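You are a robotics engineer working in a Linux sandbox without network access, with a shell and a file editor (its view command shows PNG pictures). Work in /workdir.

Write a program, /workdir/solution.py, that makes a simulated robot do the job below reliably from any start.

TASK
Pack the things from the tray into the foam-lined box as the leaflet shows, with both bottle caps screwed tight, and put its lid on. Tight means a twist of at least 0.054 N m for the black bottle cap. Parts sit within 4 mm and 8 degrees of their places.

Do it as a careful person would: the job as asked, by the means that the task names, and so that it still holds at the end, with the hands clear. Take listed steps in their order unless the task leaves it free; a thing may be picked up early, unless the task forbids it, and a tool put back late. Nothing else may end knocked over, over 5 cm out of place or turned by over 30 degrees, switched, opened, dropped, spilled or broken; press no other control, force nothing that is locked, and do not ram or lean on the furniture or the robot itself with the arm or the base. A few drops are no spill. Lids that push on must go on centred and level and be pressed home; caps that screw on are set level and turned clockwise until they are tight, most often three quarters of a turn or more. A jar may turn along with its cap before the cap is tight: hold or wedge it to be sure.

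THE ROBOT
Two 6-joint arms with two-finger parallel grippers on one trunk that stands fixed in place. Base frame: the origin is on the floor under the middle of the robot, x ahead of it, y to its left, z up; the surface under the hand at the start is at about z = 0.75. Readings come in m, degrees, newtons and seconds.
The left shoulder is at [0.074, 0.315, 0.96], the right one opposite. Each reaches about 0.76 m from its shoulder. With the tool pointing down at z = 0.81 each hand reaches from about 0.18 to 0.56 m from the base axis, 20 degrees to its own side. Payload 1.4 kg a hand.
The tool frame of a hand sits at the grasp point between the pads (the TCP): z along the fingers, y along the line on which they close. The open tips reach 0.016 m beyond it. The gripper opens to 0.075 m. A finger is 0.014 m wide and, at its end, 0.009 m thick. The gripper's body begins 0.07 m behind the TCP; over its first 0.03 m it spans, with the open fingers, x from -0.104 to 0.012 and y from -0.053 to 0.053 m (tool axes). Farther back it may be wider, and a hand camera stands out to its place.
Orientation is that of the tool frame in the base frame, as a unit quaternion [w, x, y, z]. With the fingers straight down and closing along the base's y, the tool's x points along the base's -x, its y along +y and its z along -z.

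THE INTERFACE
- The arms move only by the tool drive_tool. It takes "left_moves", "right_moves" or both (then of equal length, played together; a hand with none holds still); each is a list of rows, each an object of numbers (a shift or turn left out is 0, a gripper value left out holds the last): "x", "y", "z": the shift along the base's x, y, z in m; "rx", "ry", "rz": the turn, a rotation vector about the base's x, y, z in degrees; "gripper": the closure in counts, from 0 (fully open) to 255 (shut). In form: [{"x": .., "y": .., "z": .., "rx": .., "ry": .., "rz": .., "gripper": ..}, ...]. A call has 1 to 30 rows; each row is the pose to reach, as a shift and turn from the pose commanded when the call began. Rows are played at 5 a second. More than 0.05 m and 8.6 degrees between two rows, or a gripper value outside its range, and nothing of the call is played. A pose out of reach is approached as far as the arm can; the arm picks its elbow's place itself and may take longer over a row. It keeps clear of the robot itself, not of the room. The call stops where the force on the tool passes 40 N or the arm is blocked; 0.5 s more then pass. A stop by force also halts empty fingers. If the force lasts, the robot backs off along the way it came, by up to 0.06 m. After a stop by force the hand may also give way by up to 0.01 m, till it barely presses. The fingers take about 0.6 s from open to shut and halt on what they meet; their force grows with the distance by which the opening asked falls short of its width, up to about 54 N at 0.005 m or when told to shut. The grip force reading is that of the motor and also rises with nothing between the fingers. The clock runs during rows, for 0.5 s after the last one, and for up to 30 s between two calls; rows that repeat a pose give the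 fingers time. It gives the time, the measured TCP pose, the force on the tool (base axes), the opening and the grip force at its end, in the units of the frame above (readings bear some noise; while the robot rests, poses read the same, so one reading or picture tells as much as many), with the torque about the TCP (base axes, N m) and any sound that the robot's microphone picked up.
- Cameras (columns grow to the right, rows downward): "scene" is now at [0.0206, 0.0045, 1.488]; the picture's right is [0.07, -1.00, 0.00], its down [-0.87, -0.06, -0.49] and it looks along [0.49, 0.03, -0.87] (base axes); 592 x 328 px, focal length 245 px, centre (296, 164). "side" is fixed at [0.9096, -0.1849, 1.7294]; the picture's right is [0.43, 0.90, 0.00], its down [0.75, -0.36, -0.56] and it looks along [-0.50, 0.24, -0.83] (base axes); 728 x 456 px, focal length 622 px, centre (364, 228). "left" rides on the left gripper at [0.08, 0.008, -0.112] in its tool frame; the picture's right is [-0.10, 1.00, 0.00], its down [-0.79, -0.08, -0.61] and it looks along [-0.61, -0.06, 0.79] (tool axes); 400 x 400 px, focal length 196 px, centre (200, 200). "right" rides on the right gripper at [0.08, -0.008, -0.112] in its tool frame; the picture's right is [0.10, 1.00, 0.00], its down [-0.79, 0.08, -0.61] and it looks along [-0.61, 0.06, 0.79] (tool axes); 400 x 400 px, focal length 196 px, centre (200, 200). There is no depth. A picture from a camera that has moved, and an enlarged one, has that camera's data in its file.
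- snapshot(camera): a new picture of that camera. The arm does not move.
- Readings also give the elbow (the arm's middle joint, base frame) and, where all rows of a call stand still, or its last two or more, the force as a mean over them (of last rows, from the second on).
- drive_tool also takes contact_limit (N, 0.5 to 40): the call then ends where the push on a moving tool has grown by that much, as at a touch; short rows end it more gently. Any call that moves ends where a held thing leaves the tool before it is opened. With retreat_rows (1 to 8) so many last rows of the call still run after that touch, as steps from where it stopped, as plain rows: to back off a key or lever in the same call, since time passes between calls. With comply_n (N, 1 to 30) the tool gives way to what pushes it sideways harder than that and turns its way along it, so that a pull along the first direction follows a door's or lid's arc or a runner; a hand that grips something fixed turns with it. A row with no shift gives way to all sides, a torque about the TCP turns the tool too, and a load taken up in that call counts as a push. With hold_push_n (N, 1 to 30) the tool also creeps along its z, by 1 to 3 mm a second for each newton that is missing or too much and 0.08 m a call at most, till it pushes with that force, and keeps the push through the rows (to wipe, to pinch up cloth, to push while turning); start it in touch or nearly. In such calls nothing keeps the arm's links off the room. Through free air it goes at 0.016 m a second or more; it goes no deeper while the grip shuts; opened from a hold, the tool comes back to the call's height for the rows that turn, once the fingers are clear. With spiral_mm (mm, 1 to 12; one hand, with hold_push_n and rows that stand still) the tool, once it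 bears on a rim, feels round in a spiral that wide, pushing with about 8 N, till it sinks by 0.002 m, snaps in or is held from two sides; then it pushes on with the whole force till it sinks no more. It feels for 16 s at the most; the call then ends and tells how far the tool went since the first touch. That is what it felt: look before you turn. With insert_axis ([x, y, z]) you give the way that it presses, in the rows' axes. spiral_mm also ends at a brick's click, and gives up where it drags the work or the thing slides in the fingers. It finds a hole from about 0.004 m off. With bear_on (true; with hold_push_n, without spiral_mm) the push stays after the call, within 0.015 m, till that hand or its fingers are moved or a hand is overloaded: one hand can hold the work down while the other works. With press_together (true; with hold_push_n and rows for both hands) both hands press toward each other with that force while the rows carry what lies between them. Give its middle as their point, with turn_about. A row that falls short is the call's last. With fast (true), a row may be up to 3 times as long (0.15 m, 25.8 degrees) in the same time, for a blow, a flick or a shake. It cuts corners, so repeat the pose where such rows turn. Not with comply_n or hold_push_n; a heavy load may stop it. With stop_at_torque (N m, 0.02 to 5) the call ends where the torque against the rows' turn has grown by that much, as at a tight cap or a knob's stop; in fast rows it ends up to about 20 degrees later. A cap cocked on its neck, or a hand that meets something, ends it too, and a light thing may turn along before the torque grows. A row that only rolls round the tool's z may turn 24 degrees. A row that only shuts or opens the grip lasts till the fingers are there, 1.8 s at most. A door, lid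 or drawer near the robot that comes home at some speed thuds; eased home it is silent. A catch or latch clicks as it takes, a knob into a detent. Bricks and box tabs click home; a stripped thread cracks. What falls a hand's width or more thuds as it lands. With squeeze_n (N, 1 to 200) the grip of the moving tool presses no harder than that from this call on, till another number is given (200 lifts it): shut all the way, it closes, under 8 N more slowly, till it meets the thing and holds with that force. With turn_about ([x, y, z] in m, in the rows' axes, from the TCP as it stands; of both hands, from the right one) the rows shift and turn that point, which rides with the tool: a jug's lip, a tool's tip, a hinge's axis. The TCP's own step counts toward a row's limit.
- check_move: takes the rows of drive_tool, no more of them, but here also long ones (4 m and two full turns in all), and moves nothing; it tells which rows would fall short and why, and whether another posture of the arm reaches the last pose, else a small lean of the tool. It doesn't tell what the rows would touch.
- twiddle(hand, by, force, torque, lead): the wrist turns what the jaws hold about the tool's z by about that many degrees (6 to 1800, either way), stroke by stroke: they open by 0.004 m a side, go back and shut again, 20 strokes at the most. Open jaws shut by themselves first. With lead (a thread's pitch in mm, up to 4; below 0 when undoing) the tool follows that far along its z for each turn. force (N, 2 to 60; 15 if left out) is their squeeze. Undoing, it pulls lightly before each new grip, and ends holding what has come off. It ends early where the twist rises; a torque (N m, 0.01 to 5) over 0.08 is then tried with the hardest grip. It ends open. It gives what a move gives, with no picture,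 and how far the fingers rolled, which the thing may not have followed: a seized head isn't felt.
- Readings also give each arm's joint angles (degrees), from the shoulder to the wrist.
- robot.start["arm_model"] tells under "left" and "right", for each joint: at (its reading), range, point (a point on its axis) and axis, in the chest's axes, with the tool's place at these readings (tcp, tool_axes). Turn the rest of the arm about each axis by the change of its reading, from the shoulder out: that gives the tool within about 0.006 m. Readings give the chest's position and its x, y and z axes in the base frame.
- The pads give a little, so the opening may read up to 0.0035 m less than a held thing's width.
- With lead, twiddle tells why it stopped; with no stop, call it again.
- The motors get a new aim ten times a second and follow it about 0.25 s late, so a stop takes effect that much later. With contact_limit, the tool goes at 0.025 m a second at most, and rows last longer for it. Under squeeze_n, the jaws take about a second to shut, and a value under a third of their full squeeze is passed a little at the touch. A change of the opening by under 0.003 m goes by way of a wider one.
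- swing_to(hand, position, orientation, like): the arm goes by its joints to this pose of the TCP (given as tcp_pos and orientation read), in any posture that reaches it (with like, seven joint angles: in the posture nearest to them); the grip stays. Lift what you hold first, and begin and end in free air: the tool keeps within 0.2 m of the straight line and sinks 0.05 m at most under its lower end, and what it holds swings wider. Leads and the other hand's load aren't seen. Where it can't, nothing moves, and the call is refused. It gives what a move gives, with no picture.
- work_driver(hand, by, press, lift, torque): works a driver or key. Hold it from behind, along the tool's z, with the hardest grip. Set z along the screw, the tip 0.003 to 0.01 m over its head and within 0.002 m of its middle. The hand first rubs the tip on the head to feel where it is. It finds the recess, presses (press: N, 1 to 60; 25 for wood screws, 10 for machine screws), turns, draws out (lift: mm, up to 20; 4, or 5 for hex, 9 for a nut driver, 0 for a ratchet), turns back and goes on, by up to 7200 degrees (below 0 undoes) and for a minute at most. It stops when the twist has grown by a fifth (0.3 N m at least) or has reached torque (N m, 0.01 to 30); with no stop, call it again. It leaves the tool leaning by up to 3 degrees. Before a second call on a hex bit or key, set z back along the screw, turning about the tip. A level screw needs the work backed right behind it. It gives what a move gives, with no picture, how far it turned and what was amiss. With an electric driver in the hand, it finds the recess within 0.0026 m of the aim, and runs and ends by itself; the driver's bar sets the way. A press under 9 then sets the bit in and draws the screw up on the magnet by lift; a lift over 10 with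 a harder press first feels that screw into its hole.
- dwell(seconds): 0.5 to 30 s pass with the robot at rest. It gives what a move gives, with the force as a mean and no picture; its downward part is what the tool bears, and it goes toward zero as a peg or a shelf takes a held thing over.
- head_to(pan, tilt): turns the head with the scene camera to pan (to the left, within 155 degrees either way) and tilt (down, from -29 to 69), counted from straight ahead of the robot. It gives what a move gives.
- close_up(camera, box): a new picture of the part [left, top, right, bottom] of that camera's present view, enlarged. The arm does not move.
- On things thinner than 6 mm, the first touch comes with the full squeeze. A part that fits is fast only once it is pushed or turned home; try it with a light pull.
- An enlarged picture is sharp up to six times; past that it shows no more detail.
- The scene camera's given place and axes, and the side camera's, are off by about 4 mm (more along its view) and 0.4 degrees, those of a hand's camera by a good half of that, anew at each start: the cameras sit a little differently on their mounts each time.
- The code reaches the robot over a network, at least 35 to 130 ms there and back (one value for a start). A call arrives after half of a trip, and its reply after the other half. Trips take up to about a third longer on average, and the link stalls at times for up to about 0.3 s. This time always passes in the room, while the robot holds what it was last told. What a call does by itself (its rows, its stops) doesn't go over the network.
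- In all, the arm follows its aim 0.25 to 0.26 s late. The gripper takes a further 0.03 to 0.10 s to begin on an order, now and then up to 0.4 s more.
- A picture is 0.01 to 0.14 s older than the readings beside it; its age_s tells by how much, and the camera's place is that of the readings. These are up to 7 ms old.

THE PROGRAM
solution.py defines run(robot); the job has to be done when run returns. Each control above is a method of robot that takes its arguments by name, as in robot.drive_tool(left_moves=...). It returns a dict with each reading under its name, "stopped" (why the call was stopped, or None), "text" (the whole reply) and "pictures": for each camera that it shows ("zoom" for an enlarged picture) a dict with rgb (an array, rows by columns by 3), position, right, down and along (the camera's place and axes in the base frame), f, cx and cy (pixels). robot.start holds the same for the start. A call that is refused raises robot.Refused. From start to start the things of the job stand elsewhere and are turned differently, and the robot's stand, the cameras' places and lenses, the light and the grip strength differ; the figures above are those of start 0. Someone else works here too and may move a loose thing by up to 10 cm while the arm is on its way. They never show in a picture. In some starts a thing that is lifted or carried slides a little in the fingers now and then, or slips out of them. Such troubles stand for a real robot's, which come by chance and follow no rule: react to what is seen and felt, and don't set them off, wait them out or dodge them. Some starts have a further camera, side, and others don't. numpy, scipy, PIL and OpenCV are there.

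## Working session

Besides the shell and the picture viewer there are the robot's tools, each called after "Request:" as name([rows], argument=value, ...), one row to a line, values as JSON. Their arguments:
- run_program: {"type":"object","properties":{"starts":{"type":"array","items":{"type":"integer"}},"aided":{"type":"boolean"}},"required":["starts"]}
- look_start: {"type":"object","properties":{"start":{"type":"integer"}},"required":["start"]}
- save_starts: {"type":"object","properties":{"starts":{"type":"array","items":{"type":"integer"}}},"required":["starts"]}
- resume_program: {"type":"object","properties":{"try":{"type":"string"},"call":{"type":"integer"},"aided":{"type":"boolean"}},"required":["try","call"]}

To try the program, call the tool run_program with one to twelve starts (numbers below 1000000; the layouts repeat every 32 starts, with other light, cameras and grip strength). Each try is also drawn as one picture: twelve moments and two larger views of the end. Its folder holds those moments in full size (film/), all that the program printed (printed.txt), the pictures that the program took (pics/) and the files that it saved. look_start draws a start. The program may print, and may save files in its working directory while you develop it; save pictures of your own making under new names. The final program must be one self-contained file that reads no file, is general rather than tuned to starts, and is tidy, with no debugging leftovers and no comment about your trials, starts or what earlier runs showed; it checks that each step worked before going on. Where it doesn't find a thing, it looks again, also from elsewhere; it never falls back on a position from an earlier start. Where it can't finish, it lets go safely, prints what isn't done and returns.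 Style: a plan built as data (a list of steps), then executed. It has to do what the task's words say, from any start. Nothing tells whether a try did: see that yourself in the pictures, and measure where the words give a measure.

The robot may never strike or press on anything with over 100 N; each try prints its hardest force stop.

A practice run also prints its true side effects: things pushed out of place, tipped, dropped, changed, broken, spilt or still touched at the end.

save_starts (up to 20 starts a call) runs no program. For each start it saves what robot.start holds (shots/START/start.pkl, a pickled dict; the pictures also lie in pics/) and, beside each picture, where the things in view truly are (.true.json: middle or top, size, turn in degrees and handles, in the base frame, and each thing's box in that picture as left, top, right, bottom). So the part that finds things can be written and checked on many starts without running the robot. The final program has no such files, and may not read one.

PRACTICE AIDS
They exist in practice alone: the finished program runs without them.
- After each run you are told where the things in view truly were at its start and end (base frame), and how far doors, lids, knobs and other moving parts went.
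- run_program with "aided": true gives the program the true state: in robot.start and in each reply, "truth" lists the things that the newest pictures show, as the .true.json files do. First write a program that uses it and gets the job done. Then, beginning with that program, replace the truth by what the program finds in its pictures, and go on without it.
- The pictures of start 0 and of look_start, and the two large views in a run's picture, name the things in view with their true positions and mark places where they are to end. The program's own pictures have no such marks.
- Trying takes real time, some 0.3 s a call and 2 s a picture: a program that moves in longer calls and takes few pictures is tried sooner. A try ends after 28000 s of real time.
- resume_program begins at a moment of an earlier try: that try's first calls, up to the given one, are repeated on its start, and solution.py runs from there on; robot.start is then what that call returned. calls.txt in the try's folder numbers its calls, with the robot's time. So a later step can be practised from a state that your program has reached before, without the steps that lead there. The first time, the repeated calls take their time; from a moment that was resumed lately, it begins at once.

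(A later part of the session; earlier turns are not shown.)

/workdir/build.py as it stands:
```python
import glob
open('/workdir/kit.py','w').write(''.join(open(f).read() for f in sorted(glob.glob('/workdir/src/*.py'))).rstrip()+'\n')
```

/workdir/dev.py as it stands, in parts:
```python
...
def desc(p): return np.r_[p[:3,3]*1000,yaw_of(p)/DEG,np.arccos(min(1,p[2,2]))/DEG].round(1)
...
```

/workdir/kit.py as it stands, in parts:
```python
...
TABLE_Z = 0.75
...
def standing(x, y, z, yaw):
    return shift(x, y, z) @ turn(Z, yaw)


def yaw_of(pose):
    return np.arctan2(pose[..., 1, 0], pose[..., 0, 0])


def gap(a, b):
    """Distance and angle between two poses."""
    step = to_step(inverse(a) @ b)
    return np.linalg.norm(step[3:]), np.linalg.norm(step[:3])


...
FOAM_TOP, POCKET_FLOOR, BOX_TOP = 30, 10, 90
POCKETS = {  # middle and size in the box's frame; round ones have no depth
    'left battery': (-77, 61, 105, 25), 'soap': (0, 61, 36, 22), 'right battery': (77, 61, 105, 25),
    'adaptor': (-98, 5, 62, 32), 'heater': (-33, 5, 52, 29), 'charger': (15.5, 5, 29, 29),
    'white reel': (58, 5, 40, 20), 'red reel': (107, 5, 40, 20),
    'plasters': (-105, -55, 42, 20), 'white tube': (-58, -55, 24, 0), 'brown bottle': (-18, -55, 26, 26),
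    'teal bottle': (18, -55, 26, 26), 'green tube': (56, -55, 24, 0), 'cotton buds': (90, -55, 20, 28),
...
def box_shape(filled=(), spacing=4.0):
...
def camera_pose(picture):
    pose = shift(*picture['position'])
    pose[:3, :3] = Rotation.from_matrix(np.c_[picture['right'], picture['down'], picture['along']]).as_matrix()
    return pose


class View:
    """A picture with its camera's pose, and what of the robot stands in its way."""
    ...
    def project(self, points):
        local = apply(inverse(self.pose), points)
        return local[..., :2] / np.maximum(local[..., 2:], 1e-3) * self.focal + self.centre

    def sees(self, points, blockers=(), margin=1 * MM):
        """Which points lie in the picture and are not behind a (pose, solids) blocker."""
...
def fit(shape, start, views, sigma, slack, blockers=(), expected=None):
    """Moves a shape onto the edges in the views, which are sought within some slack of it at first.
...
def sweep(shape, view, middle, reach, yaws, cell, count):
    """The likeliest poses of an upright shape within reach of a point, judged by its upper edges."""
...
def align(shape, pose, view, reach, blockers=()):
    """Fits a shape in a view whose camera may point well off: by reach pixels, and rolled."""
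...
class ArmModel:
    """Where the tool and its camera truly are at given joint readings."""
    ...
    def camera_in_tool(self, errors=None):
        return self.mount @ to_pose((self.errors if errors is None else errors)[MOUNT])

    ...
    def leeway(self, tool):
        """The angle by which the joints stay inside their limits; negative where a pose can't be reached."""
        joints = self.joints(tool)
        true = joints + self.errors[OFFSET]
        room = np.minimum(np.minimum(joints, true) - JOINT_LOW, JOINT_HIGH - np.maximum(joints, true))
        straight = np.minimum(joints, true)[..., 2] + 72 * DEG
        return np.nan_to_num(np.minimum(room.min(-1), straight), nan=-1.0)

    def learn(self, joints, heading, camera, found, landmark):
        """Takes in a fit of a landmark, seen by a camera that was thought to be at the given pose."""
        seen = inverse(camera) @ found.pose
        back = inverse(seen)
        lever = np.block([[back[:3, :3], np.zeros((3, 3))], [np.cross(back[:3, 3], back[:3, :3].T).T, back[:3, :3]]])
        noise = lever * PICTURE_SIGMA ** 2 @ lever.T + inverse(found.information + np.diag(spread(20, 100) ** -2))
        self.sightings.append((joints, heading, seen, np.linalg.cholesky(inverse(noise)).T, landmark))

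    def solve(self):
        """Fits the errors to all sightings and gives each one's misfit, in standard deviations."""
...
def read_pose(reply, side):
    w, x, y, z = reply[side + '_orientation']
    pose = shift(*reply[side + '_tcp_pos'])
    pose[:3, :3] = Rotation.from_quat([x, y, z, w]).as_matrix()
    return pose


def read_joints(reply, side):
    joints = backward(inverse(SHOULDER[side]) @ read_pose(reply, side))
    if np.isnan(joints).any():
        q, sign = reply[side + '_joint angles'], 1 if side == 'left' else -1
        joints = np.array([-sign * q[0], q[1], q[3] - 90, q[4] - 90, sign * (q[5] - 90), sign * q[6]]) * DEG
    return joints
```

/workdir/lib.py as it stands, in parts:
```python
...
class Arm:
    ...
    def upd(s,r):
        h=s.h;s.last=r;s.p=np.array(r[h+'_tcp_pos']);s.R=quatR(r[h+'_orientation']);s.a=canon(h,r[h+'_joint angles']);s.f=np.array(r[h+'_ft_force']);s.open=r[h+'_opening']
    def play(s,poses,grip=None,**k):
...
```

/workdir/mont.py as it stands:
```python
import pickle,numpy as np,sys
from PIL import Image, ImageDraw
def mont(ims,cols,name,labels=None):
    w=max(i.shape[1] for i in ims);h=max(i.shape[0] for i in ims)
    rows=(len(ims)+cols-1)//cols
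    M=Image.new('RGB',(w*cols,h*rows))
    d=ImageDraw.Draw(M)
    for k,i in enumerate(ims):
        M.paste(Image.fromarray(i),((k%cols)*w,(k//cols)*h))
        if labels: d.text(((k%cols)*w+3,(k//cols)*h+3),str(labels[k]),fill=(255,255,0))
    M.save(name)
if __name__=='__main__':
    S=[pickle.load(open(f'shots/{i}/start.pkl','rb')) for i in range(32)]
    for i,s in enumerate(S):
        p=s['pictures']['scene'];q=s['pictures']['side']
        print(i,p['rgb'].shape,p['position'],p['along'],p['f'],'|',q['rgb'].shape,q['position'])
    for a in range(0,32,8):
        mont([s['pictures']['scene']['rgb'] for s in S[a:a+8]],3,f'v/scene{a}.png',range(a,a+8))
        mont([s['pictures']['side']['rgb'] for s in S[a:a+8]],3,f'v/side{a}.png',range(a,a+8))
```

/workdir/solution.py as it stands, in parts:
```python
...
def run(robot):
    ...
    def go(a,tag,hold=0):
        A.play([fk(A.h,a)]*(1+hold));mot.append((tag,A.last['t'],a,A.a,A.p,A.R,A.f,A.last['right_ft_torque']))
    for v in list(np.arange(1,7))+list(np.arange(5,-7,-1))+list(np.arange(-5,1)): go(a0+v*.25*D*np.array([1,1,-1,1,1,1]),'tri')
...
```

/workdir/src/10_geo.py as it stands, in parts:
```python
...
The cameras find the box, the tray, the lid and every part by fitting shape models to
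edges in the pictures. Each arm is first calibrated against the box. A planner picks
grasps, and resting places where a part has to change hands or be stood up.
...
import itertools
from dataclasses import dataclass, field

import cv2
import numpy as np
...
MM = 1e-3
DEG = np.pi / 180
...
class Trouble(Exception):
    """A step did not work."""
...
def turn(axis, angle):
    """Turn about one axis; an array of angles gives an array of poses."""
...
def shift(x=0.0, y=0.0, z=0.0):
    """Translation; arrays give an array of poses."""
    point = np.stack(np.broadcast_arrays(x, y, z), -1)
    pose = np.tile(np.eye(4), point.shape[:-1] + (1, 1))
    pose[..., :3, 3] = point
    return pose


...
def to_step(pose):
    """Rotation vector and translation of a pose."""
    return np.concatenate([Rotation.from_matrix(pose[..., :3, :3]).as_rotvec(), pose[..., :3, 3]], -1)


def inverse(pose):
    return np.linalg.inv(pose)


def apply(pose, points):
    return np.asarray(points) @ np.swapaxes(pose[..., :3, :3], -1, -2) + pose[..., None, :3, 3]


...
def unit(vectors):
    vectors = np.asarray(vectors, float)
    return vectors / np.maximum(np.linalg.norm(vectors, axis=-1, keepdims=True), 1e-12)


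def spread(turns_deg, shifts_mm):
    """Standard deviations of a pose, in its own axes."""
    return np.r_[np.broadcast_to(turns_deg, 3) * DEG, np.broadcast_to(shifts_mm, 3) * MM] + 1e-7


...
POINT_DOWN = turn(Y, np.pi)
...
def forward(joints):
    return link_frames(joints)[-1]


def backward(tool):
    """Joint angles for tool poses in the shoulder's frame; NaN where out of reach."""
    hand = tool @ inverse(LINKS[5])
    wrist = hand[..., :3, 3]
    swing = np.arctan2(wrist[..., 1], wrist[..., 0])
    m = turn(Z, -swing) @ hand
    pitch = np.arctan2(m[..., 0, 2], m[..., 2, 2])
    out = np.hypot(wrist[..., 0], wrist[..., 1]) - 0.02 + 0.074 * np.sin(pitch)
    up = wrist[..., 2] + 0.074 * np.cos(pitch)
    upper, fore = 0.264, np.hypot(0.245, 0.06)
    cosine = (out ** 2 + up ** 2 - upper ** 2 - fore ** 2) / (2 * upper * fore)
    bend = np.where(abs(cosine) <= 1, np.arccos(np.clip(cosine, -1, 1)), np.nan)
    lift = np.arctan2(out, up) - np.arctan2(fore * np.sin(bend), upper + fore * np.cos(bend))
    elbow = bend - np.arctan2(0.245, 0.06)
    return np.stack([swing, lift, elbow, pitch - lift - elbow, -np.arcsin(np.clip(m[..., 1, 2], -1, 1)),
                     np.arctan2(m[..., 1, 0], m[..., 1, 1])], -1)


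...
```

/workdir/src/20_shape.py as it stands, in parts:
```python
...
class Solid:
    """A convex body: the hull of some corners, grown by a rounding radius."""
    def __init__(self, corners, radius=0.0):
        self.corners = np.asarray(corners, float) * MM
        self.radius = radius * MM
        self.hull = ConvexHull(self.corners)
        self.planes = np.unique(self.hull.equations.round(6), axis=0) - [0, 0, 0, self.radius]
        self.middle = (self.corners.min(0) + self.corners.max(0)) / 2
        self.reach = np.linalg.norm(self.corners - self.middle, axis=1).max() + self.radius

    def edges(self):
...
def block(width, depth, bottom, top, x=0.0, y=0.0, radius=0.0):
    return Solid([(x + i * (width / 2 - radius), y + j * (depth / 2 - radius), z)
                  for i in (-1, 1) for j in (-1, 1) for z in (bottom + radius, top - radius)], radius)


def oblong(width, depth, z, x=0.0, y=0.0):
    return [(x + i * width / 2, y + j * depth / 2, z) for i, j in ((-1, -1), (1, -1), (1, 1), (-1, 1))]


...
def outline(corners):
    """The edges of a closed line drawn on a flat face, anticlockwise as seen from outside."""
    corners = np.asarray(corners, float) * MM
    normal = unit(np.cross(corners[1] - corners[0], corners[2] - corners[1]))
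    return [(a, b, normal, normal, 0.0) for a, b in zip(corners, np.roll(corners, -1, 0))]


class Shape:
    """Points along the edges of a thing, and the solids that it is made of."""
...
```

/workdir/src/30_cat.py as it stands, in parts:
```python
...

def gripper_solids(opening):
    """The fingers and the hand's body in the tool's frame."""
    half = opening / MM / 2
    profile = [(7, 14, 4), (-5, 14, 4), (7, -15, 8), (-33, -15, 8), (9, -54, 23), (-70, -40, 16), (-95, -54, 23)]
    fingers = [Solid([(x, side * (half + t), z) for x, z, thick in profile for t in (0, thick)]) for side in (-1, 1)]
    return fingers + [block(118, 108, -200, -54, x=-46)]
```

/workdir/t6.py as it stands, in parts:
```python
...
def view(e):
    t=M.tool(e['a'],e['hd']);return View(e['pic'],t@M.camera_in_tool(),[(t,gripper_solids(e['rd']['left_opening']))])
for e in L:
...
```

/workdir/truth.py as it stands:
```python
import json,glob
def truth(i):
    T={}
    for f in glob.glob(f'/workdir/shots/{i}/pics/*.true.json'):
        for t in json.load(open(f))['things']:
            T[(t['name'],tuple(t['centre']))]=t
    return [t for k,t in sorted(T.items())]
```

```bash
cd /workdir && python - <<'EOF'
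import re
s=open('src/20_shape.py').read()
s=s.replace('''        self.reach = np.linalg.norm(self.corners - self.middle, axis=1).max() + self.radius
''','''        self.half = np.ptp(self.corners, axis=0) / 2 + self.radius
        self.reach = np.linalg.norm(self.corners - self.middle, axis=1).max() + self.radius
''')
open('src/20_shape.py','w').write(s)
s=open('src/30_cat.py').read()
s=s[:s.index('def gripper_solids')]+'''def rounded(width, depth, z, radius):
    return [(x + radius * np.cos(a), y + radius * np.sin(a), z)
            for k, (x, y, _) in enumerate(oblong(width - 2 * radius, depth - 2 * radius, z))
            for a in np.linspace(k - 2, k - 1, 4) * np.pi / 2]


TRAY = Shape([block(340, 300, 0, 4)] + [block(340, 5, 0, 11, y=y) for y in (-147.5, 147.5)]
             + [block(5, 300, 0, 11, x=x) for x in (-167.5, 167.5)], outline(rounded(340, 300, 10, 14)), 6)
LID = Shape([block(286, 206, 0, 30), block(70, 12, 30, 50)], spacing=6)


@cache
def hand_solids(opening_mm):
    """The fingers and the body of a hand, in the tool's frame."""
    levels = [(16, -6, 7, 6), (-11, -30, 8, 9), (-50, -95, 10, 23)]  # z, back edge, front edge, thickness
    fingers = [Solid([(x, side * (opening_mm / 2 + t), z) for z, back, front, thick in pair
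                      for x in (back, front) for t in (0, thick)])
               for side in (-1, 1) for pair in zip(levels, levels[1:])]
    return fingers + [block(116, 108, -110, -50, x=-46), block(76, 76, -230, -110, x=-44),
                      block(112, 44, -138, -112, x=44)]


'''
open('src/30_cat.py','w').write(s)
s=open('src/10_geo.py').read()
s=s.replace("from dataclasses import dataclass, field\n","from dataclasses import dataclass, field\nfrom functools import cache\n")
open('src/10_geo.py','w').write(s)
EOF
cat > src/45_room.py <<'EOF'
# ---------------------------------------------------------------- keeping clear of things

@cache
def directions(solid):
    """The distinct directions of a solid's faces and of its edges."""
    def distinct(vectors):
        same = abs(vectors @ vectors.T) > 0.999
        return vectors[~np.tril(same, -1).any(1)]
    return distinct(solid.planes[:, :3]), distinct(unit([b - a for a, b, *_ in solid.edges()]))


def separation(solid, poses, half):
    """The widest gap along any axis between a solid, at each pose, and a block about the origin."""
    faces, edges = (vectors @ np.swapaxes(poses[:, :3, :3], 1, 2) for vectors in directions(solid))
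    crossed = np.cross(edges[:, :, None], np.eye(3)).reshape(len(poses), -1, 3)
    axes = unit(np.concatenate([np.broadcast_to(np.eye(3), (len(poses), 3, 3)), faces, crossed + [0, 0, 1e-9]], 1))
    extent = axes @ np.swapaxes(apply(poses, solid.corners), 1, 2)
    return (np.maximum(extent.min(2), -extent.max(2)) - abs(axes) @ half).max(1) - solid.radius


def clearance(solids, poses, obstacles, enough=0.03):
    """The least distance from solids, at each of the poses, to the bounds of (pose, solids) obstacles."""
    poses = np.asarray(poses).reshape(-1, 4, 4)
    least = np.full(len(poses), enough)
    blocks = [(pose @ shift(*solid.middle), solid.half) for pose, group in obstacles for solid in group]
    if not blocks or not len(poses):
        return least
    into, halves = inverse(np.array([pose for pose, _ in blocks])), np.array([half for _, half in blocks])
    for solid in solids:
        middles = apply(into, apply(poses, solid.middle)[:, 0])
        bounds = np.linalg.norm(np.maximum(abs(middles) - halves[:, None], 0), axis=2) - solid.reach
        for i in np.argsort(bounds.min(1)):
            near = (bounds[i] < least) & (least > 0)
            if near.any():
                least[near] = np.minimum(least[near], separation(solid, into[i] @ poses[near], halves[i]))
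    return least


EOF
cat > src/55_move.py <<'EOF'
def attitude(shoulder, x, y, z, lean, sideways, roll):
    """Tool poses at these points, leaning away from the shoulder and to the side, and rolled."""
    bearing = np.arctan2(y - shoulder[1, 3], x - shoulder[0, 3])
    return shift(x, y, z) @ turn(Z, bearing) @ turn(Y, -lean) @ turn(X, sideways) @ turn(Z, roll) @ POINT_DOWN


def subdivide(waypoints, pace=1.0):
    """Joint angles along straight legs between the waypoints, in steps that one row can take."""
    path = []
    for a, b in zip(waypoints, waypoints[1:]):
        steps = np.diff(fine := forward(np.linspace(a, b, 21)), axis=0)
        shifts = np.linalg.norm(steps[:, :3, 3], axis=1).max() / 0.045
        turns = np.linalg.norm(steps[:, :3, :3], axis=(1, 2)).max() / np.sqrt(2) / (8 * DEG)
        path += list(np.linspace(a, b, int(20 * max(shifts, turns) / pace) + 2)[1:])
    return np.array(path)


class Arm:
    """Moves one arm to true poses and takes pictures with its camera."""

    def __init__(self, robot, side):
        self.robot, self.side = robot, side
        mount = inverse(read_pose(robot.start, side)) @ camera_pose(robot.start['pictures'][side])
        self.model = ArmModel(side, mount)
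        self.joints = read_joints(robot.start, side)
        self.aim = self.joints.copy()
        self.heading = np.zeros(6)
        self.rest = np.array([55 if side == 'left' else -55, 4, 14, -33, 0, 0]) * DEG
        self.load = []  # solids that the hand carries, as (pose in the tool's frame, solids)
        self.read(robot.start)

    def read(self, reply):
        joints = read_joints(reply, self.side)
        self.heading = np.clip(self.heading + (joints - self.joints) / (0.15 * DEG), -1, 1)
        self.joints = joints
        self.opening = reply[self.side + '_opening']
        self.force = np.array(reply[self.side + '_ft_force'])
        self.torque = np.array(reply[self.side + '_ft_torque'])

    @property
    def tool(self):
        return self.model.tool(self.joints, self.heading)

    def hand(self):
        return hand_solids(round(self.opening / MM))

    def drive(self, path, opening=None, **options):
        """Aims the joints at each row of the path in turn; gives the reason if the arm was stopped."""
        for first in range(0, len(path), 30):
            part = path[first:first + 30]
            before, poses = forward(self.aim), forward(np.array(part))
            turns = to_step(poses @ inverse(before))[:, :3] / DEG
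            rows = [dict(zip(('x', 'y', 'z', 'rx', 'ry', 'rz'), map(float, row)))
                    for row in np.c_[poses[:, :3, 3] - before[:3, 3], turns]]
            if opening is not None:
                rows[0]['gripper'] = float(np.clip(255 * (1 - opening / 0.075), 0, 255))
            reply = self.robot.drive_tool(**{self.side + '_moves': rows}, **options)
            self.heading = np.where(abs(last := part[-1] - [self.aim, *part][-2]) > 0.5 * DEG, np.sign(last), self.heading)
            heading, self.aim = self.heading, np.array(part[-1])
            self.read(reply)
            self.heading = np.where(abs(last) > 0.5 * DEG, heading, self.heading)
            if reply['stopped'] or 'out of reach' in reply['text']:
                self.aim = self.joints.copy()
                return reply['stopped'] or 'out of reach'
        return None

    def room(self, tools, obstacles, enough=0.03):
        """The clearance of the hand and its load at each of the tool poses."""
        return np.min([clearance(solids, tools @ pose, obstacles, enough)
                       for pose, solids in [(np.eye(4), self.hand()), *self.load]], 0)

    def raised(self, joints, height):
        """The same pose at some height, drawn in toward the shoulder as far as that needs."""
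        tool = self.model.tool(joints)
        inward = unit(self.model.shoulder[:2, 3] - tool[:2, 3])
        pulls = np.arange(0, 0.2, 0.01)
        tools = shift(pulls * inward[0], pulls * inward[1], max(height - tool[2, 3], 0)) @ tool
        reached = self.model.leeway(tools) > min(2 * DEG, self.model.leeway(tool) - 0.1 * DEG)
        return self.model.joints(tools[reached.argmax()]) if reached.any() else joints

    def travel(self, goal, obstacles, opening=None, margin=0.02):
        """Goes to a tool pose, or to given joint angles, by a way that is clear."""
        start, end = self.aim, goal if goal.ndim == 1 else self.model.joints(goal)
        if np.isnan(end).any():
            raise Trouble('a pose is out of reach')
        needed = min(margin, 0.8 * self.room(self.model.tool(np.array([start, end])), obstacles).min())
        tucked = [np.r_[joints[0], self.rest[1:5], joints[5]] for joints in (start, end)]
        ways = [[]]
        for height in (0.88, 0.92, 0.96):
            up, over = self.raised(start, height), self.raised(end, height)
            ways += [[up], [over], [up, over]]
        ways += [[up, tucked[0], over], [up, tucked[1], over], [up, *tucked, over]]
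        for way in ways:
            tools = self.model.tool(subdivide([start, *way, end], 0.4))
            if self.room(tools, obstacles, margin).min() >= needed:
                stopped = self.drive(subdivide([start, *way, end]), opening)
                if stopped:
                    raise Trouble(f'the {self.side} arm was stopped: {stopped}')
                return
        raise Trouble(f'the {self.side} arm has no clear way')

    def look(self, points=None, border=0.01):
        """A picture from the hand's camera; with points, enlarged to show them and a border."""
        pose = self.tool @ self.model.camera_in_tool()
        if points is None:
            picture = self.robot.snapshot(camera=self.side)['pictures'][self.side]
        else:
            whole = View(self.robot.start['pictures'][self.side], pose)
            width = whole.rgb.shape[1]
            pixels = whole.project(points).clip(0, width)
            distance = np.linalg.norm(np.mean(points, 0) - pose[:3, 3])
            size = int(np.clip(np.ptp(pixels, axis=0).max() + 2 * border * whole.focal / distance, width / 5, width))
            left, top = np.clip((pixels.min(0) + pixels.max(0) - size) / 2, 0, width - size).astype(int).tolist()
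            box = [left, top, left + size, top + size]
            picture = self.robot.close_up(camera=self.side, box=box)['pictures']['zoom']
        return View(picture, pose, [(self.tool, self.hand()[:5])])

    def vantage(self, points, angles, heights, obstacles, margin, leeway):
        """A tool pose with the given lean, sideways lean and roll from which the points show best."""
        middle = points.mean(0)
        offsets = np.arange(-0.33, 0.331, 0.03)
        x, y, z = (axis.ravel() for axis in np.meshgrid(middle[0] + offsets, middle[1] + offsets, heights))
        tools = attitude(self.model.shoulder, x, y, z, *(np.array(angles) * DEG))
        wrists = apply(tools, (-0.044, 0, -0.1663))[:, 0]
        ahead = np.linalg.norm(wrists[:, :2] - self.model.shoulder[:2, 3], axis=1) > 0.2
        tools = tools[(self.model.leeway(tools) > leeway) & ahead & (np.minimum(x, wrists[:, 0]) > 0.18)]
        cameras = tools @ self.model.camera_in_tool()
        local = apply(inverse(cameras), points)
        u, v = abs(local[..., 0] / local[..., 2]), local[..., 1] / local[..., 2]
        free = np.min([0.95 - u, v + 0.95, 0.35 - v, u - v - 0.2, local[..., 2]], 0)
        distance = np.linalg.norm(local, axis=2)
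        steepness = (cameras[:, None, 2, 3] - points[:, 2]) / distance
        score = (np.clip(free / 0.15, 0, 1) * steepness ** 2 / np.sqrt(distance)).sum(1)
        best = np.argsort(-score)[:200]
        clear = best[(score[best] > 0) & (self.room(tools[best], obstacles, margin) >= margin)]
        return tools[clear[0]] if len(clear) else None


EOF
python build.py && cat > t8.py <<'EOF'
from dev import *
for i in range(32):
    s=pickle.load(open(f'shots/{i}/start.pkl','rb'));b=[t for t in truth(i) if 'box' in t['name']][0]
    v=View(s['pictures']['scene']);t0=time.time();c=b['centre'];o=[]
    G=sweep(TRAY,v,(c[0],c[1]+.33,.75),(.2,.15),np.arange(-15,16,1.5)*DEG,.004,5)
    F=sorted([fit(TRAY,g,[v],spread((.3,.3,5),(20,20,2)),.004) for g in G],key=lambda f:-f.support)
    o+=[(desc(F[0].pose)-np.r_[c[0]*1e3,c[1]*1e3,0,0,0])[[0,1,3]],np.round([f.support for f in F[:3]],2)]
    G=sweep(LID,v,(c[0],c[1]-.33,.75),(.2,.15),np.arange(-135,-45,2)*DEG,.004,5)
    F=sorted([fit(LID,g,[v],spread((.3,.3,5),(20,20,2)),.004) for g in G],key=lambda f:-f.support)
    o+=[(desc(F[0].pose)-np.r_[c[0]*1e3,c[1]*1e3,0,0,0])[[0,1,3]],np.round([f.support for f in F[:3]],2)]
    print(i,*o)
EOF
python t8.py
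```

```text
0 [ 67.5 325.1  -0.5] [0.89 0.88 0.85] [ -15.2 -317.1  -89.4] [0.65 0.48 0.46]
1 [ 72.5 316.7  -0.5] [0.91 0.86 0.78] [ -16.3 -343.6  -85.1] [0.71 0.54 0.45]
2 [ 64.4 329.2  -0.1] [0.88 0.71 0.67] [  -6.6 -316.2  -85.9] [0.74 0.58 0.49]
3 [ 79.5 322.    0.2] [0.9  0.82 0.76] [  20.7 -303.6  -86.3] [0.74 0.51 0.47]
4 [ 90.8 327.7  -0.5] [0.84 0.69 0.67] [  15.1 -329.4  -91.5] [0.75 0.56 0.52]
5 [ 50.4 318.3  -0.8] [0.9  0.79 0.64] [ -11.6 -313.4  -90.3] [0.66 0.63 0.62]
6 [ 93.8 347.1   0.2] [0.96 0.93 0.74] [   8.4 -374.6  -79.9] [0.84 0.57 0.54]
7 [ 85.9 325.   -0.4] [0.8  0.73 0.69] [  -3.3 -317.4  -92.4] [0.77 0.62 0.56]
8 [ 63.4 314.6  -0.2] [0.89 0.73 0.73] [  -9.9 -416.9  -79.7] [0.87 0.54 0.49]
9 [ 82.6 309.2  -0.5] [0.76 0.63 0.6 ] [   7.  -306.7  -85.8] [0.9  0.64 0.51]
10 [ 70.7 293.1   0.4] [0.89 0.88 0.85] [  21.7 -300.1  -89.9] [0.55 0.48 0.47]
11 [ 71.3 375.    0.2] [0.91 0.87 0.79] [  14.2 -309.   -90.8] [0.75 0.43 0.43]
12 [ 73.1 309.6   0.1] [0.89 0.81 0.8 ] [ -19.3 -324.4  -88.5] [0.7  0.59 0.55]
13 [ 60.  317.   -1.3] [0.91 0.75 0.73] [ -24.8 -325.1  -91.1] [0.74 0.62 0.6 ]
14 [ 80.3 314.6   0.1] [0.86 0.76 0.64] [  -6.3 -322.9  -94.7] [0.83 0.52 0.46]
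15 [ 83.2 312.3  -0.3] [0.94 0.87 0.76] [  -0.9 -322.2  -85.6] [0.79 0.53 0.48]
16 [ 85.2 316.4   0.8] [0.6  0.6  0.55] [  -9.6 -333.2 -100.5] [0.65 0.58 0.56]
17 [ 48.7 316.7   0.5] [0.89 0.8  0.73] [ -22.2 -383.2  -97.2] [0.84 0.5  0.46]
18 [ 58.7 320.9   0.7] [0.88 0.85 0.83] [ -15.1 -351.7  -76.4] [0.66 0.51 0.43]
19 [ 71.2 326.9   0.1] [0.94 0.67 0.59] [ -19.2 -344.9  -81.8] [0.77 0.54 0.53]
20 [ 90.5 324.2  -1.2] [0.84 0.77 0.63] [  21.1 -314.7  -91.3] [0.7  0.6  0.59]
21 [ 60.3 324.7  -1.7] [0.77 0.69 0.62] [   0.8 -320.4  -90.1] [0.61 0.6  0.59]
22 [ 49.8 308.6  -0. ] [0.97 0.91 0.84] [ -10.  -329.1  -89.8] [0.67 0.58 0.58]
23 [ 88.3 322.6  -0.9] [0.85 0.82 0.74] [   4.9 -330.   -84.7] [0.81 0.61 0.52]
24 [ 41.2 316.3   0.3] [0.91 0.76 0.6 ] [ -28.7 -334.9  -93.4] [0.58 0.56 0.52]
25 [ 62.9 333.   -1. ] [0.81 0.75 0.68] [   2.  -310.3  -89.8] [0.87 0.61 0.46]
26 [ 52.3 328.1  -0.2] [0.77 0.73 0.72] [  18.8 -310.1  -91.8] [0.75 0.56 0.4 ]
27 [121.  328.4  -0.8] [0.83 0.81 0.74] [  -7.6 -321.   -94.1] [0.69 0.57 0.53]
28 [ 82.4 312.3  -0.1] [0.91 0.79 0.78] [   3.3 -327.1  -93.9] [0.81 0.49 0.48]
29 [ 50.5 349.    1.8] [0.82 0.72 0.67] [ -29.7 -342.   -87.2] [0.74 0.59 0.57]
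30 [ 82.8 310.5  -0.2] [0.88 0.68 0.62] [  11.6 -321.8  -91. ] [0.74 0.58 0.53]
31 [ 90.6 329.9   0.7] [0.87 0.63 0.63] [  23.6 -400.2  -99.9] [0.75 0.42 0.36]
```

```bash
cd /workdir && df -h . | tail -1; ls runs/008_start12/pics | head -8; head -5 runs/008_start12/calls.txt; grep -n -m3 close_up runs/008_start12/calls.txt; du -sh runs; cat > src/70_job.py <<'EOF'
# ---------------------------------------------------------------- the job

CALIBRATION_ANGLES = [  # lean, sideways lean and roll of the tool, in degrees, for the left arm
    (15, 0, 0), (20, 12, -45), (15, -15, -90), (30, 15, -100), (35, -12, -30), (12, 18, 20), (30, -10, 60),
    (15, 12, 100), (8, -18, 85), (45, 0, 10)]


class Job:
    def __init__(self, robot):
        self.robot = robot
        self.arms = {side: Arm(robot, side) for side in ('left', 'right')}
        self.box_shape = box_shape()
        self.box = self.tray = self.lid = None
        self.fixed = [(shift(0.5, 0, TABLE_Z), [block(1500, 2500, -100, 0)])]

    def scene(self):
        return View(self.robot.snapshot(camera='scene')['pictures']['scene'])

    def spot(self, shape, view, middle, reach, yaws):
        guesses = sweep(shape, view, (*middle, TABLE_Z), reach, np.array(yaws) * DEG, 4 * MM, 6)
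        found = max((fit(shape, guess, [view], spread((0, 0, 5), (20, 20, 3)), 4 * MM) for guess in guesses),
                    key=lambda found: found.support)
        return standing(*found.pose[:2, 3], TABLE_Z, yaw_of(found.pose)), found.support

    def find_furniture(self):
        view = self.scene()
        facing = np.arange(-125, -54, 2.5)
        self.box, support = self.spot(box_shape(spacing=6), view, (0.42, -0.05), (0.25, 0.35), [*facing, *facing + 180])
        x, y = self.box[:2, 3]
        self.tray, _ = self.spot(TRAY, view, (x + 0.05, y + 0.33), (0.15, 0.13), np.arange(-15, 16, 1.5))
        self.lid, _ = self.spot(LID, view, (x, y - 0.35), (0.15, 0.15), facing)
        behind = apply(self.box, self.box_shape.points)[:, 0].max()
        leaflet = shift(behind, self.tray[1, 3] - 0.18, TABLE_Z) @ turn(Y, 25 * DEG)
        self.fixed += [(leaflet, [block(400, 500, 0, 320, x=200, y=-250)])]

    def obstacles(self):
        unknown = (self.tray, [block(600, 500, 0, 80, x=60, y=80)])
        return self.fixed + [(self.box, [block(276, 196, 0, 90)]), (self.lid, LID.solids), unknown]

    def park(self, arm):
        arm.travel(arm.rest, self.obstacles())

    def calibrate(self, arm):
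        mirror = np.array([1, 1, 1] if arm.side == 'left' else [1, -1, -1])
        points = apply(self.box, [(x * MM, y * MM, FOAM_TOP * MM) for x, y, *_ in POCKETS.values()])
        for angles in CALIBRATION_ANGLES:
            doubt = 1 / (1 + len(arm.model.sightings))
            tool = arm.vantage(points, mirror * angles, 0.875 + 0.075 * doubt + np.array([0, 0.03, 0.06]),
                               self.obstacles(), 0.03 + 0.05 * doubt, (4 + 12 * doubt) * DEG)
            if tool is None:
                continue
            arm.travel(tool, self.obstacles(), opening=0, margin=0.03 + 0.03 * doubt)
            view = arm.look()
            found = align(self.box_shape, self.box, view, int(15 + 45 * doubt))
            if found.support > 0.55:
                arm.model.learn(arm.joints, arm.heading, view.pose, found, self.box)
                misfit = arm.model.solve()
            LOG('cal', arm.side, angles, round(found.support, 2), found.count, np.round(gap(found.pose, self.box) / np.array([MM, DEG]), 1), misfit.round(1))


def LOG(*words):
    pass
EOF
python build.py; cat > harness.py <<'EOF'
import sys,pickle,time,traceback,os
sys.path.insert(0,'/workdir')
os.environ.setdefault('OMP_NUM_THREADS','1');os.environ.setdefault('OPENBLAS_NUM_THREADS','1')
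import numpy as np,cv2
cv2.setNumThreads(1)
import kit
from kit import *
np.set_printoptions(precision=3,suppress=True,linewidth=220)
class Rec:
    """Wraps the robot; appends every call and reply to rec.pkl (pictures stay in pics/)."""
    def __init__(s,robot):
        s._r=robot;s.start=robot.start;s.Refused=robot.Refused;s.n=0;s.t=0;s.last=robot.start
        with open('rec.pkl','wb') as f: pickle.dump((0,'start',{},strip(robot.start)),f)
    def __getattr__(s,name):
        if name.startswith('_'): raise AttributeError(name)
        def call(**k):
            r=getattr(s._r,name)(**k);s.n+=1;s.t=r.get('t',s.t);s.last=r
            with open('rec.pkl','ab') as f: pickle.dump((s.n,name,k,strip(r)),f)
            return r
        return call
def strip(r):
    r=dict(r)
    if r.get('pictures'): r['pictures']={c:{k:v for k,v in p.items() if k!='rgb'} for c,p in r['pictures'].items()}
    return r
def setup(robot):
    R=Rec(robot);open('log.txt','w').close();open('views.pkl','wb').close()
    def LOG(*w):
        with open('log.txt','a') as f: print('[%d %.0fs %.0fc]'%(R.n,R.t,time.process_time()),*w,file=f)
    kit.LOG=LOG
    look=kit.Arm.look
    def logged(s,*a,**k):
        v=look(s,*a,**k);v.n=R.n
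        with open('views.pkl','ab') as f: pickle.dump(dict(n=R.n,side=s.side,tag=getattr(R,'__dict__').get('tag'),pose=v.pose,tool=s.tool,opening=s.opening,joints=s.joints,heading=s.heading,f=v.focal,c=v.centre),f)
        return v
    kit.Arm.look=logged
    return R,LOG
def save(job,name):
    r=job.robot;job.robot=None
    for a in job.arms.values(): a.robot=None
    pickle.dump(job,open(name,'wb'))
    job.robot=r
    for a in job.arms.values(): a.robot=r
EOF
cat > solution.py <<'EOF'
import sys;sys.path.insert(0,'/workdir')
from harness import *
def run(robot):
    R,LOG=setup(robot);job=Job(R);L,Rt=job.arms['left'],job.arms['right']
    T=robot.start['truth']
    job.find_furniture();b=T[0];job.box=standing(*b['centre'][:2],.75,b['yaw']*DEG)
    job.park(L);R.tag='cal';job.calibrate(Rt)
    R.tag='lid';P=apply(job.lid,LID.points)
    for ang in [(10,0,0),(15,0,60),(15,0,-70),(30,0,0)]:
        t=Rt.vantage(apply(job.lid,np.array(oblong(150,100,30))*MM),ang,[.86,.9],job.obstacles(),.03,4*DEG)
        if t is None: continue
        Rt.travel(t,job.obstacles());Rt.look();Rt.look(apply(job.lid,np.array(oblong(60,20,40))*MM),.02)
    R.tag='fingR'
    for o in (.075,.05,.025,0):
        Rt.drive([Rt.aim]*2,o);pic=R.close_up(camera='right',box=[100,100,300,300])
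    job.park(Rt);R.tag='cal';job.calibrate(L);save(job,'job.pkl')
    for t in T[1:]:
        R.tag=t['name'];c=np.array(t['centre']);P=apply(standing(*c,t['yaw']*DEG),np.array(list(itertools.product((-.5,.5),repeat=3)))*t['size'])
    done=0
    tr=job.tray
    for (dx,dy),ang in [((-.08,-.06),(25,0,0)),((-.08,.07),(25,0,0)),((.06,.07),(35,0,0)),((.06,-.06),(35,0,0)),((0,-.03),(15,0,-80)),((0,.05),(15,0,80)),((-.05,0),(5,0,-110)),((-.05,0),(5,0,110))]:
        pts=apply(tr,np.array(oblong(150,150,30,dx*1e3,dy*1e3))*MM)
        t=L.vantage(pts,ang,[.86,.88],job.obstacles(),.025,4*DEG)
        if t is None: continue
        L.travel(t,job.obstacles());R.tag='survey';v=L.look()
        for t in T[1:]:
            P=apply(standing(*t['centre'],t['yaw']*DEG),np.array(list(itertools.product((-.5,.5),repeat=3)))*t['size'])
            if v.sees(P).all() and np.linalg.norm(P.mean(0)-v.pose[:3,3])<.27: R.tag=t['name'];L.look(P,.006)
    R.tag='fingL'
    for o in (.075,.05,.025,0):
        L.drive([L.aim]*2,o);pic=R.close_up(camera='left',box=[100,100,300,300])
    # the right hand, seen by the left camera
    job.park(L);R.tag='hand'
    for yaw in (0,60,-60):
        Rt.travel(shift(.36,-.06,.97)@turn(Z,yaw*DEG)@turn(Y,-15*DEG)@POINT_DOWN,job.obstacles(),opening=.04)
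        t=shift(.33,.14,.97)@turn(Z,-65*DEG)@turn(Y,-50*DEG)@POINT_DOWN
        LOG(L.model.leeway(t));L.travel(t,job.obstacles())
        LOG('hand',Rt.tool.tolist());pickle.dump(Rt.tool,open(f'hand{yaw}.pkl','wb'))
        L.look();L.look(apply(Rt.tool,[(-.1,0,-.07),(.02,0,.02),(.02,0,-.07)]),.02);L.look(apply(Rt.tool,[(0,0,0)]),.04)
EOF
```

```text
/dev/vda        252G  1.8G   80G   3% /
000_left.json
000_left.png
000_right.json
000_right.png
000_scene.json
000_scene.png
000_side.json
000_side.png
1 3.0 s drive_tool
2 3.8 s drive_tool
3 4.5 s drive_tool
4 5.3 s drive_tool
5 6.1 s drive_tool
38:38 34.3 s close_up
40:40 35.6 s close_up
42:42 36.8 s close_up
208M	runs
```

Request:
run_program(starts=[12,4,17], aided=true)

```text
start 12: the program crashed; ended at 31 s after 21 calls; force stops 0; side effects: none; picture: runs/009_start12/film.png
truly, at the start (base frame, m): foam-lined travel box middle [0.318, -0.098, 0.795], turned -92.0 degrees; brown bath oil bottle middle [0.306, 0.089, 0.785], turned -85.0 degrees; teal mouthwash bottle middle [0.287, 0.242, 0.785], turned -33.0 degrees; blue travel battery middle [0.523, 0.285, 0.787], turned -90.0 degrees; blue travel battery middle [0.523, 0.145, 0.787], turned -90.0 degrees; pink soap carton middle [0.336, 0.248, 0.782], turned -102.0 degrees; black travel adaptor middle [0.479, 0.289, 0.785], turned -85.0 degrees; white mat heater middle [0.613, 0.166, 0.786], turned -32.0 degrees; orange cube charger middle [0.415, 0.263, 0.782], turned 178.0 degrees; white cable reel middle [0.453, 0.1, 0.784], turned 107.0 degrees; red cable reel middle [0.383, 0.307, 0.784], turned -27.0 degrees; white shower gel tube middle [0.245, 0.099, 0.792], turned -38.0 degrees; green hand cream tube middle [0.446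, 0.212, 0.792], turned -57.0 degrees; yellow plaster carton middle [0.27, 0.156, 0.779], turned 149.0 degrees; purple cotton bud carton middle [0.404, 0.079, 0.79], turned -92.0 degrees; beige thread carton middle [0.431, 0.166, 0.777], turned -3.0 degrees
truly, at the end (base frame, m): foam-lined travel box middle [0.318, -0.098, 0.795], turned -92.0 degrees; brown bath oil bottle middle [0.306, 0.089, 0.785], turned -85.0 degrees; teal mouthwash bottle middle [0.287, 0.242, 0.785], turned -33.0 degrees; blue travel battery middle [0.523, 0.285, 0.787], turned -90.0 degrees; blue travel battery middle [0.523, 0.145, 0.787], turned -90.0 degrees; pink soap carton middle [0.336, 0.248, 0.782], turned -102.0 degrees; black travel adaptor middle [0.479, 0.289, 0.785], turned -85.0 degrees; white mat heater middle [0.613, 0.166, 0.786], turned -32.0 degrees; orange cube charger middle [0.415, 0.263, 0.782], turned 178.0 degrees; white cable reel middle [0.453, 0.1, 0.784], turned 107.0 degrees; red cable reel middle [0.383, 0.307, 0.784], turned -27.0 degrees; white shower gel tube middle [0.245, 0.099, 0.792], turned -38.0 degrees; green hand cream tube middle [0.446, 0.212, 0.792], turned -57.0 degrees; yellow plaster carton middle [0.27, 0.156, 0.779], turned 149.0 degrees; purple cotton bud carton middle [0.404, 0.079, 0.79], turned -92.0 degrees; beige thread carton middle [0.431, 0.166, 0.777], turned -3.0 degrees
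Traceback (most recent call last):
  File "solution.py", line 7, in run
    job.park(L);R.tag='cal';job.calibrate(Rt)
                            ~~~~~~~~~~~~~^^^^
  File "/workdir/kit.py", line 804, in calibrate
    arm.travel(tool, self.obstacles(), opening=0, margin=0.03 + 0.03 * doubt)
    ~~~~~~~~~~^^^^^^^^^^^^^^^^^^^^^^^^^^^^^^^^^^^^^^^^^^^^^^^^^^^^^^^^^^^^^^^
  File "/workdir/kit.py", line 712, in travel
    raise Trouble(f'the {self.side} arm was stopped: {stopped}')
kit.Trouble: the right arm was stopped: out of reach

start 4: the program ran to its end; ended at 139 s after 141 calls; force stops 0; side effects: none; picture: runs/009_start4/film.png
truly, at the start (base frame, m): foam-lined travel box middle [0.404, -0.108, 0.795], turned -89.0 degrees; brown bath oil bottle middle [0.404, 0.183, 0.785], turned 94.0 degrees; teal mouthwash bottle middle [0.367, 0.248, 0.785], turned -90.0 degrees; blue travel battery middle [0.623, 0.285, 0.787], turned -90.0 degrees; blue travel battery middle [0.704, 0.18, 0.783], turned -76.0 degrees; pink soap carton middle [0.491, 0.099, 0.782], turned 149.0 degrees; black travel adaptor middle [0.545, 0.289, 0.785], turned -121.0 degrees; white mat heater middle [0.609, 0.185, 0.79], turned 105.0 degrees; orange cube charger middle [0.453, 0.145, 0.782], turned 1.0 degrees; white cable reel middle [0.559, 0.12, 0.784], turned -90.0 degrees; red cable reel middle [0.386, 0.094, 0.784], turned 61.0 degrees; white shower gel tube middle [0.434, 0.097, 0.792], turned 52.0 degrees; green hand cream tube middle [0.444, 0.299, 0.792], turned 124.0 degrees; yellow plaster carton middle [0.367, 0.182, 0.779], turned -90.0 degrees; purple cotton bud carton middle [0.544, 0.211, 0.79], turned -145.0 degrees; beige thread carton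 middle [0.431, 0.248, 0.777], turned -90.0 degrees
truly, at the end (base frame, m): foam-lined travel box middle [0.404, -0.108, 0.795], turned -89.0 degrees; brown bath oil bottle middle [0.404, 0.183, 0.785], turned 94.0 degrees; teal mouthwash bottle middle [0.367, 0.248, 0.785], turned -90.0 degrees; blue travel battery middle [0.623, 0.285, 0.787], turned -90.0 degrees; blue travel battery middle [0.704, 0.18, 0.783], turned -76.0 degrees; pink soap carton middle [0.491, 0.099, 0.782], turned 149.0 degrees; black travel adaptor middle [0.545, 0.289, 0.785], turned -121.0 degrees; white mat heater middle [0.609, 0.185, 0.79], turned 105.0 degrees; orange cube charger middle [0.453, 0.145, 0.782], turned 1.0 degrees; white cable reel middle [0.559, 0.12, 0.784], turned -90.0 degrees; red cable reel middle [0.386, 0.094, 0.784], turned 61.0 degrees; white shower gel tube middle [0.434, 0.097, 0.792], turned 52.0 degrees; green hand cream tube middle [0.444, 0.299, 0.792], turned 124.0 degrees; yellow plaster carton middle [0.367, 0.182, 0.779], turned -90.0 degrees; purple cotton bud carton middle [0.544, 0.211, 0.79], turned -145.0 degrees; beige thread carton middle [0.431, 0.248, 0.777], turned -90.0 degrees

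start 17: the program ran to its end; ended at 136 s after 144 calls; force stops 0; side effects: none; picture: runs/009_start17/film.png
truly, at the start (base frame, m): foam-lined travel box middle [0.351, -0.06, 0.795], turned -89.0 degrees; brown bath oil bottle middle [0.377, 0.274, 0.785], turned 164.0 degrees; teal mouthwash bottle middle [0.444, 0.368, 0.785], turned 69.0 degrees; blue travel battery middle [0.523, 0.335, 0.787], turned -90.0 degrees; blue travel battery middle [0.523, 0.195, 0.787], turned -90.0 degrees; pink soap carton middle [0.316, 0.348, 0.782], turned 95.0 degrees; black travel adaptor middle [0.51, 0.481, 0.781], turned -1.0 degrees; white mat heater middle [0.615, 0.265, 0.786], turned -170.0 degrees; orange cube charger middle [0.395, 0.23, 0.782], turned -90.0 degrees; white cable reel middle [0.595, 0.147, 0.78], turned -174.0 degrees; red cable reel middle [0.31, 0.282, 0.784], turned 107.0 degrees; white shower gel tube middle [0.472, 0.275, 0.792], turned 176.0 degrees; green hand cream tube middle [0.357, 0.355, 0.792], turned 107.0 degrees; yellow plaster carton middle [0.465, 0.171, 0.779], turned -147.0 degrees; purple cotton bud carton middle [0.286, 0.171, 0.79], turned -4.0 degrees; beige thread carton middle [0.275, 0.355, 0.777], turned 95.0 degrees
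truly, at the end (base frame, m): foam-lined travel box middle [0.351, -0.06, 0.795], turned -89.0 degrees; brown bath oil bottle middle [0.377, 0.274, 0.785], turned 164.0 degrees; teal mouthwash bottle middle [0.444, 0.368, 0.785], turned 69.0 degrees; blue travel battery middle [0.523, 0.335, 0.787], turned -90.0 degrees; blue travel battery middle [0.523, 0.195, 0.787], turned -90.0 degrees; pink soap carton middle [0.316, 0.348, 0.782], turned 95.0 degrees; black travel adaptor middle [0.51, 0.481, 0.781], turned -1.0 degrees; white mat heater middle [0.615, 0.265, 0.786], turned -170.0 degrees; orange cube charger middle [0.395, 0.23, 0.782], turned -90.0 degrees; white cable reel middle [0.595, 0.147, 0.78], turned -174.0 degrees; red cable reel middle [0.31, 0.282, 0.784], turned 107.0 degrees; white shower gel tube middle [0.472, 0.275, 0.792], turned 176.0 degrees; green hand cream tube middle [0.357, 0.355, 0.792], turned 107.0 degrees; yellow plaster carton middle [0.465, 0.171, 0.779], turned -147.0 degrees; purple cotton bud carton middle [0.286, 0.171, 0.79], turned -4.0 degrees; beige thread carton middle [0.275, 0.355, 0.777], turned 95.0 degrees
```

```bash
cd /workdir && wc -l kit.py src/*; cat runs/009_start12/log.txt; cut -c1-150 runs/009_start4/log.txt | head -22; ls runs/009_start4/pics | sed -n '9,14p'; grep -m3 -E 'snapshot' runs/009_start4/calls.txt; cat >> dev.py <<'EOF'
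def loadall(f):
    out=[]
    with open(f,'rb') as h:
        while True:
            try: out.append(pickle.load(h))
            except EOFError: return out
import glob
from PIL import Image
def views(run,tags=None,side=None):
    rec=loadall(f'/workdir/runs/{run}/rec.pkl');files=sorted(f for f in glob.glob(f'/workdir/runs/{run}/pics/*.png') if '/000_' not in f)
    ns=[n for n,name,k,r in rec[1:] for c in (r.get('pictures') or {})];F=dict(zip(ns,files));out=[]
    for d in loadall(f'/workdir/runs/{run}/views.pkl'):
        if (tags is None or d['tag'] in tags) and side in (None,d['side']):
            v=View(dict(rgb=np.array(Image.open(F[d['n']]).convert('RGB')),f=d['f'],cx=d['c'][0]+.5,cy=d['c'][1]+.5),d['pose'],[(d['tool'],hand_solids(round(d['opening']/MM))[:5])])
            v.d=d;v.tag=d['tag'];v.n=d['n'];out.append(v)
    return out
EOF
python -c "
from dev import *
r=loadall('runs/009_start12/rec.pkl')
print(r[-1][3]['text'][-900:]);print(r[-1][2]['right_moves'][-1],len(r[-1][2]['right_moves']));print(r[-2][3]['right_joint angles'])
"
```

```text
  814 kit.py
  155 src/10_geo.py
   91 src/20_shape.py
   45 src/30_cat.py
  203 src/40_see.py
   38 src/45_room.py
   82 src/50_arm.py
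  138 src/55_move.py
   62 src/70_job.py
 1628 total
[4 5s 2c] cal right (15, 0, 0) 0.89 1063 [8.4 2.4] [0.]
[6 8s 3c] cal right (20, 12, -45) 0.9 927 [2.7 0.3] [0.2 0.2]
[8 11s 4c] cal right (15, -15, -90) 0.9 962 [3.  0.3] [0.3 0.3 0.3]
[10 13s 4c] cal right (30, 15, -100) 0.91 933 [3.8 0.5] [0.3 0.3 0.2 0.2]
[12 17s 5c] cal right (35, -12, -30) 0.88 975 [1.3 0.3] [0.5 0.3 0.3 0.2 0.4]
[14 20s 6c] cal right (12, 18, 20) 0.9 1050 [0.6 0.2] [0.5 0.3 0.3 0.4 0.5 0.4]
[16 23s 6c] cal right (30, -10, 60) 0.9 1035 [0.5 0.3] [0.5 0.3 0.3 0.4 0.6 0.4 0.6]
[18 25s 7c] cal right (15, 12, 100) 0.87 878 [0.7 0.1] [0.5 0.3 0.3 0.4 0.6 0.4 0.6 0.3]
[20 27s 8c] cal right (8, -18, 85) 0.93 866 [0.6 0.2] [0.5 0.3 0.4 0.4 0.7 0.5 0.6 0.4 0.6]
[4 5s 2c] cal right (15, 0, 0) 0.92 1099 [11.3  1.9] [0.]
[6 8s 3c] cal right (20, 12, -45) 0.92 964 [1.5 0.1] [0.2 0.2]
[8 10s 4c] cal right (15, -15, -90) 0.93 912 [3.8 0.3] [0.4 0.3 0.2]
[10 13s 4c] cal right (30, 15, -100) 0.95 919 [2.  0.4] [0.4 0.4 0.3 0.2]
[12 17s 5c] cal right (35, -12, -30) 0.91 1042 [0.6 0.2] [0.4 0.4 0.3 0.3 0.2]
[14 20s 5c] cal right (12, 18, 20) 0.93 947 [1.4 0.1] [0.5 0.5 0.3 0.3 0.3 0.2]
[16 22s 6c] cal right (30, -10, 60) 0.94 977 [1.  0.1] [0.5 0.4 0.3 0.3 0.4 0.2 0.3]
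[18 25s 7c] cal right (15, 12, 100) 0.93 839 [1.  0.2] [0.5 0.4 0.4 0.4 0.4 0.3 0.4 0.6]
[20 28s 7c] cal right (8, -18, 85) 0.93 906 [0.9 0.1] [0.6 0.4 0.4 0.4 0.4 0.3 0.3 0.6 0.5]
[22 32s 8c] cal right (45, 0, 10) 0.91 891 [0.7 0.2] [0.6 0.3 0.4 0.5 0.4 0.3 0.3 0.7 0.5 0.6]
[45 55s 9c] cal left (15, 0, 0) 0.9 1027 [34.2  5.2] [0.1]
[47 59s 10c] cal left (20, 12, -45) 0.93 840 [3.5 0.5] [0.2 0.2]
[49 62s 11c] cal left (15, -15, -90) 0.9 912 [2.9 0.4] [0.2 0.5 0.3]
[51 64s 12c] cal left (30, 15, -100) 0.89 876 [6.8 0.3] [0.4 1.1 0.4 2.3]
[53 68s 12c] cal left (35, -12, -30) 0.9 1013 [3.  0.4] [0.9 1.9 0.6 0.3 0.9]
[55 71s 13c] cal left (12, 18, 20) 0.89 1062 [1.4 0.3] [1.5 1.4 0.7 0.6 0.7 0.8]
[57 74s 14c] cal left (30, -10, 60) 0.9 988 [1.8 0.4] [2.1 1.3 0.7 0.8 0.4 0.9 0.5]
[59 77s 15c] cal left (15, 12, 100) 0.92 977 [3.4 0.4] [1.7 1.6 0.9 0.7 0.5 1.1 0.6 1.5]
[61 79s 15c] cal left (8, -18, 85) 0.91 902 [2.  0.2] [1.6 1.6 1.2 0.7 0.3 1.1 0.9 1.3 1.2]
[63 83s 16c] cal left (45, 0, 10) 0.89 1007 [1.5 0.1] [2.1 1.2 1.2 0.8 0.2 0.8 0.9 1.9 1.1 0.4]
[127 126s 17c] 0.8220195854471388
[128 130s 17c] hand [[-0.9660130393478183, 0.0009518231738252952, 0.2584915895007732, 0.36060257759886993], [0.0017676990721785348, 0.9999941630166669
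001_scene.json
001_scene.png
004_right.json
004_right.png
007_right.json
007_right.png
1 0.2 s snapshot
4 5.0 s snapshot
6 7.6 s snapshot
_pos: [0.2366, 0.5528, 0.9608]
left_orientation: [0.113, -0.455, 0.881, 0.06]
left_ft_force: [0.4, 0.5, 0.2]
left_ft_torque: [-0.01, 0.0, 0.01]
left_opening: 0.0748
left_finger_force: 0.1
left_joint angles: [-54.9, 4.0, 0.0, 104.1, 57.2, 90.1, -0.3]
left_elbow: [0.0808, 0.3334, 1.2206]
right_tcp_pos: [0.2245, -0.182, 0.9579]
right_orientation: [0.302, -0.088, 0.936, 0.16]
right_ft_force: [1.0, -0.6, 1.0]
right_ft_torque: [0.02, 0.02, 0.0]
right_opening: 0.0
right_finger_force: 39.6
right_joint angles: [29.5, -46.5, 0.0, 144.2, 42.4, 87.7, 19.7]
right_elbow: [-0.0875, -0.3838, 1.1395]
right hand out of reach, approached as far as the arm can: row 12 (row 12: the arm would meet the robot's body; short by 0.009 m and 8.0 degrees)
right joints allow a turn about the tool's z of: [110.0, 0.0]
chest position: [0.0, 0.0001, 0.9601]
chest axes: [[1.0, 0.0, 0.0], [0.0, 1.0, 0.0], [0.0, 0.0, 1.0]]
{'x': -0.11792450344744221, 'y': -0.05914803692227252, 'z': 0.04016226787136844, 'rx': -19.982482268018842, 'ry': -61.72712872449258, 'rz': 61.743811816790355} 13Traceback (most recent call last):
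  File "<string>", line 4, in <module>
    print(r[-1][3]['text'][-900:]);print(r[-1][2]['right_moves'][-1],len(r[-1][2]['right_moves']));print(r[-2][3]['right_joint angles'])
                                                                                                         ~~~~~~~~^^^^^^^^^^^^^^^^^^^^^^
KeyError: 'right_joint angles'
```

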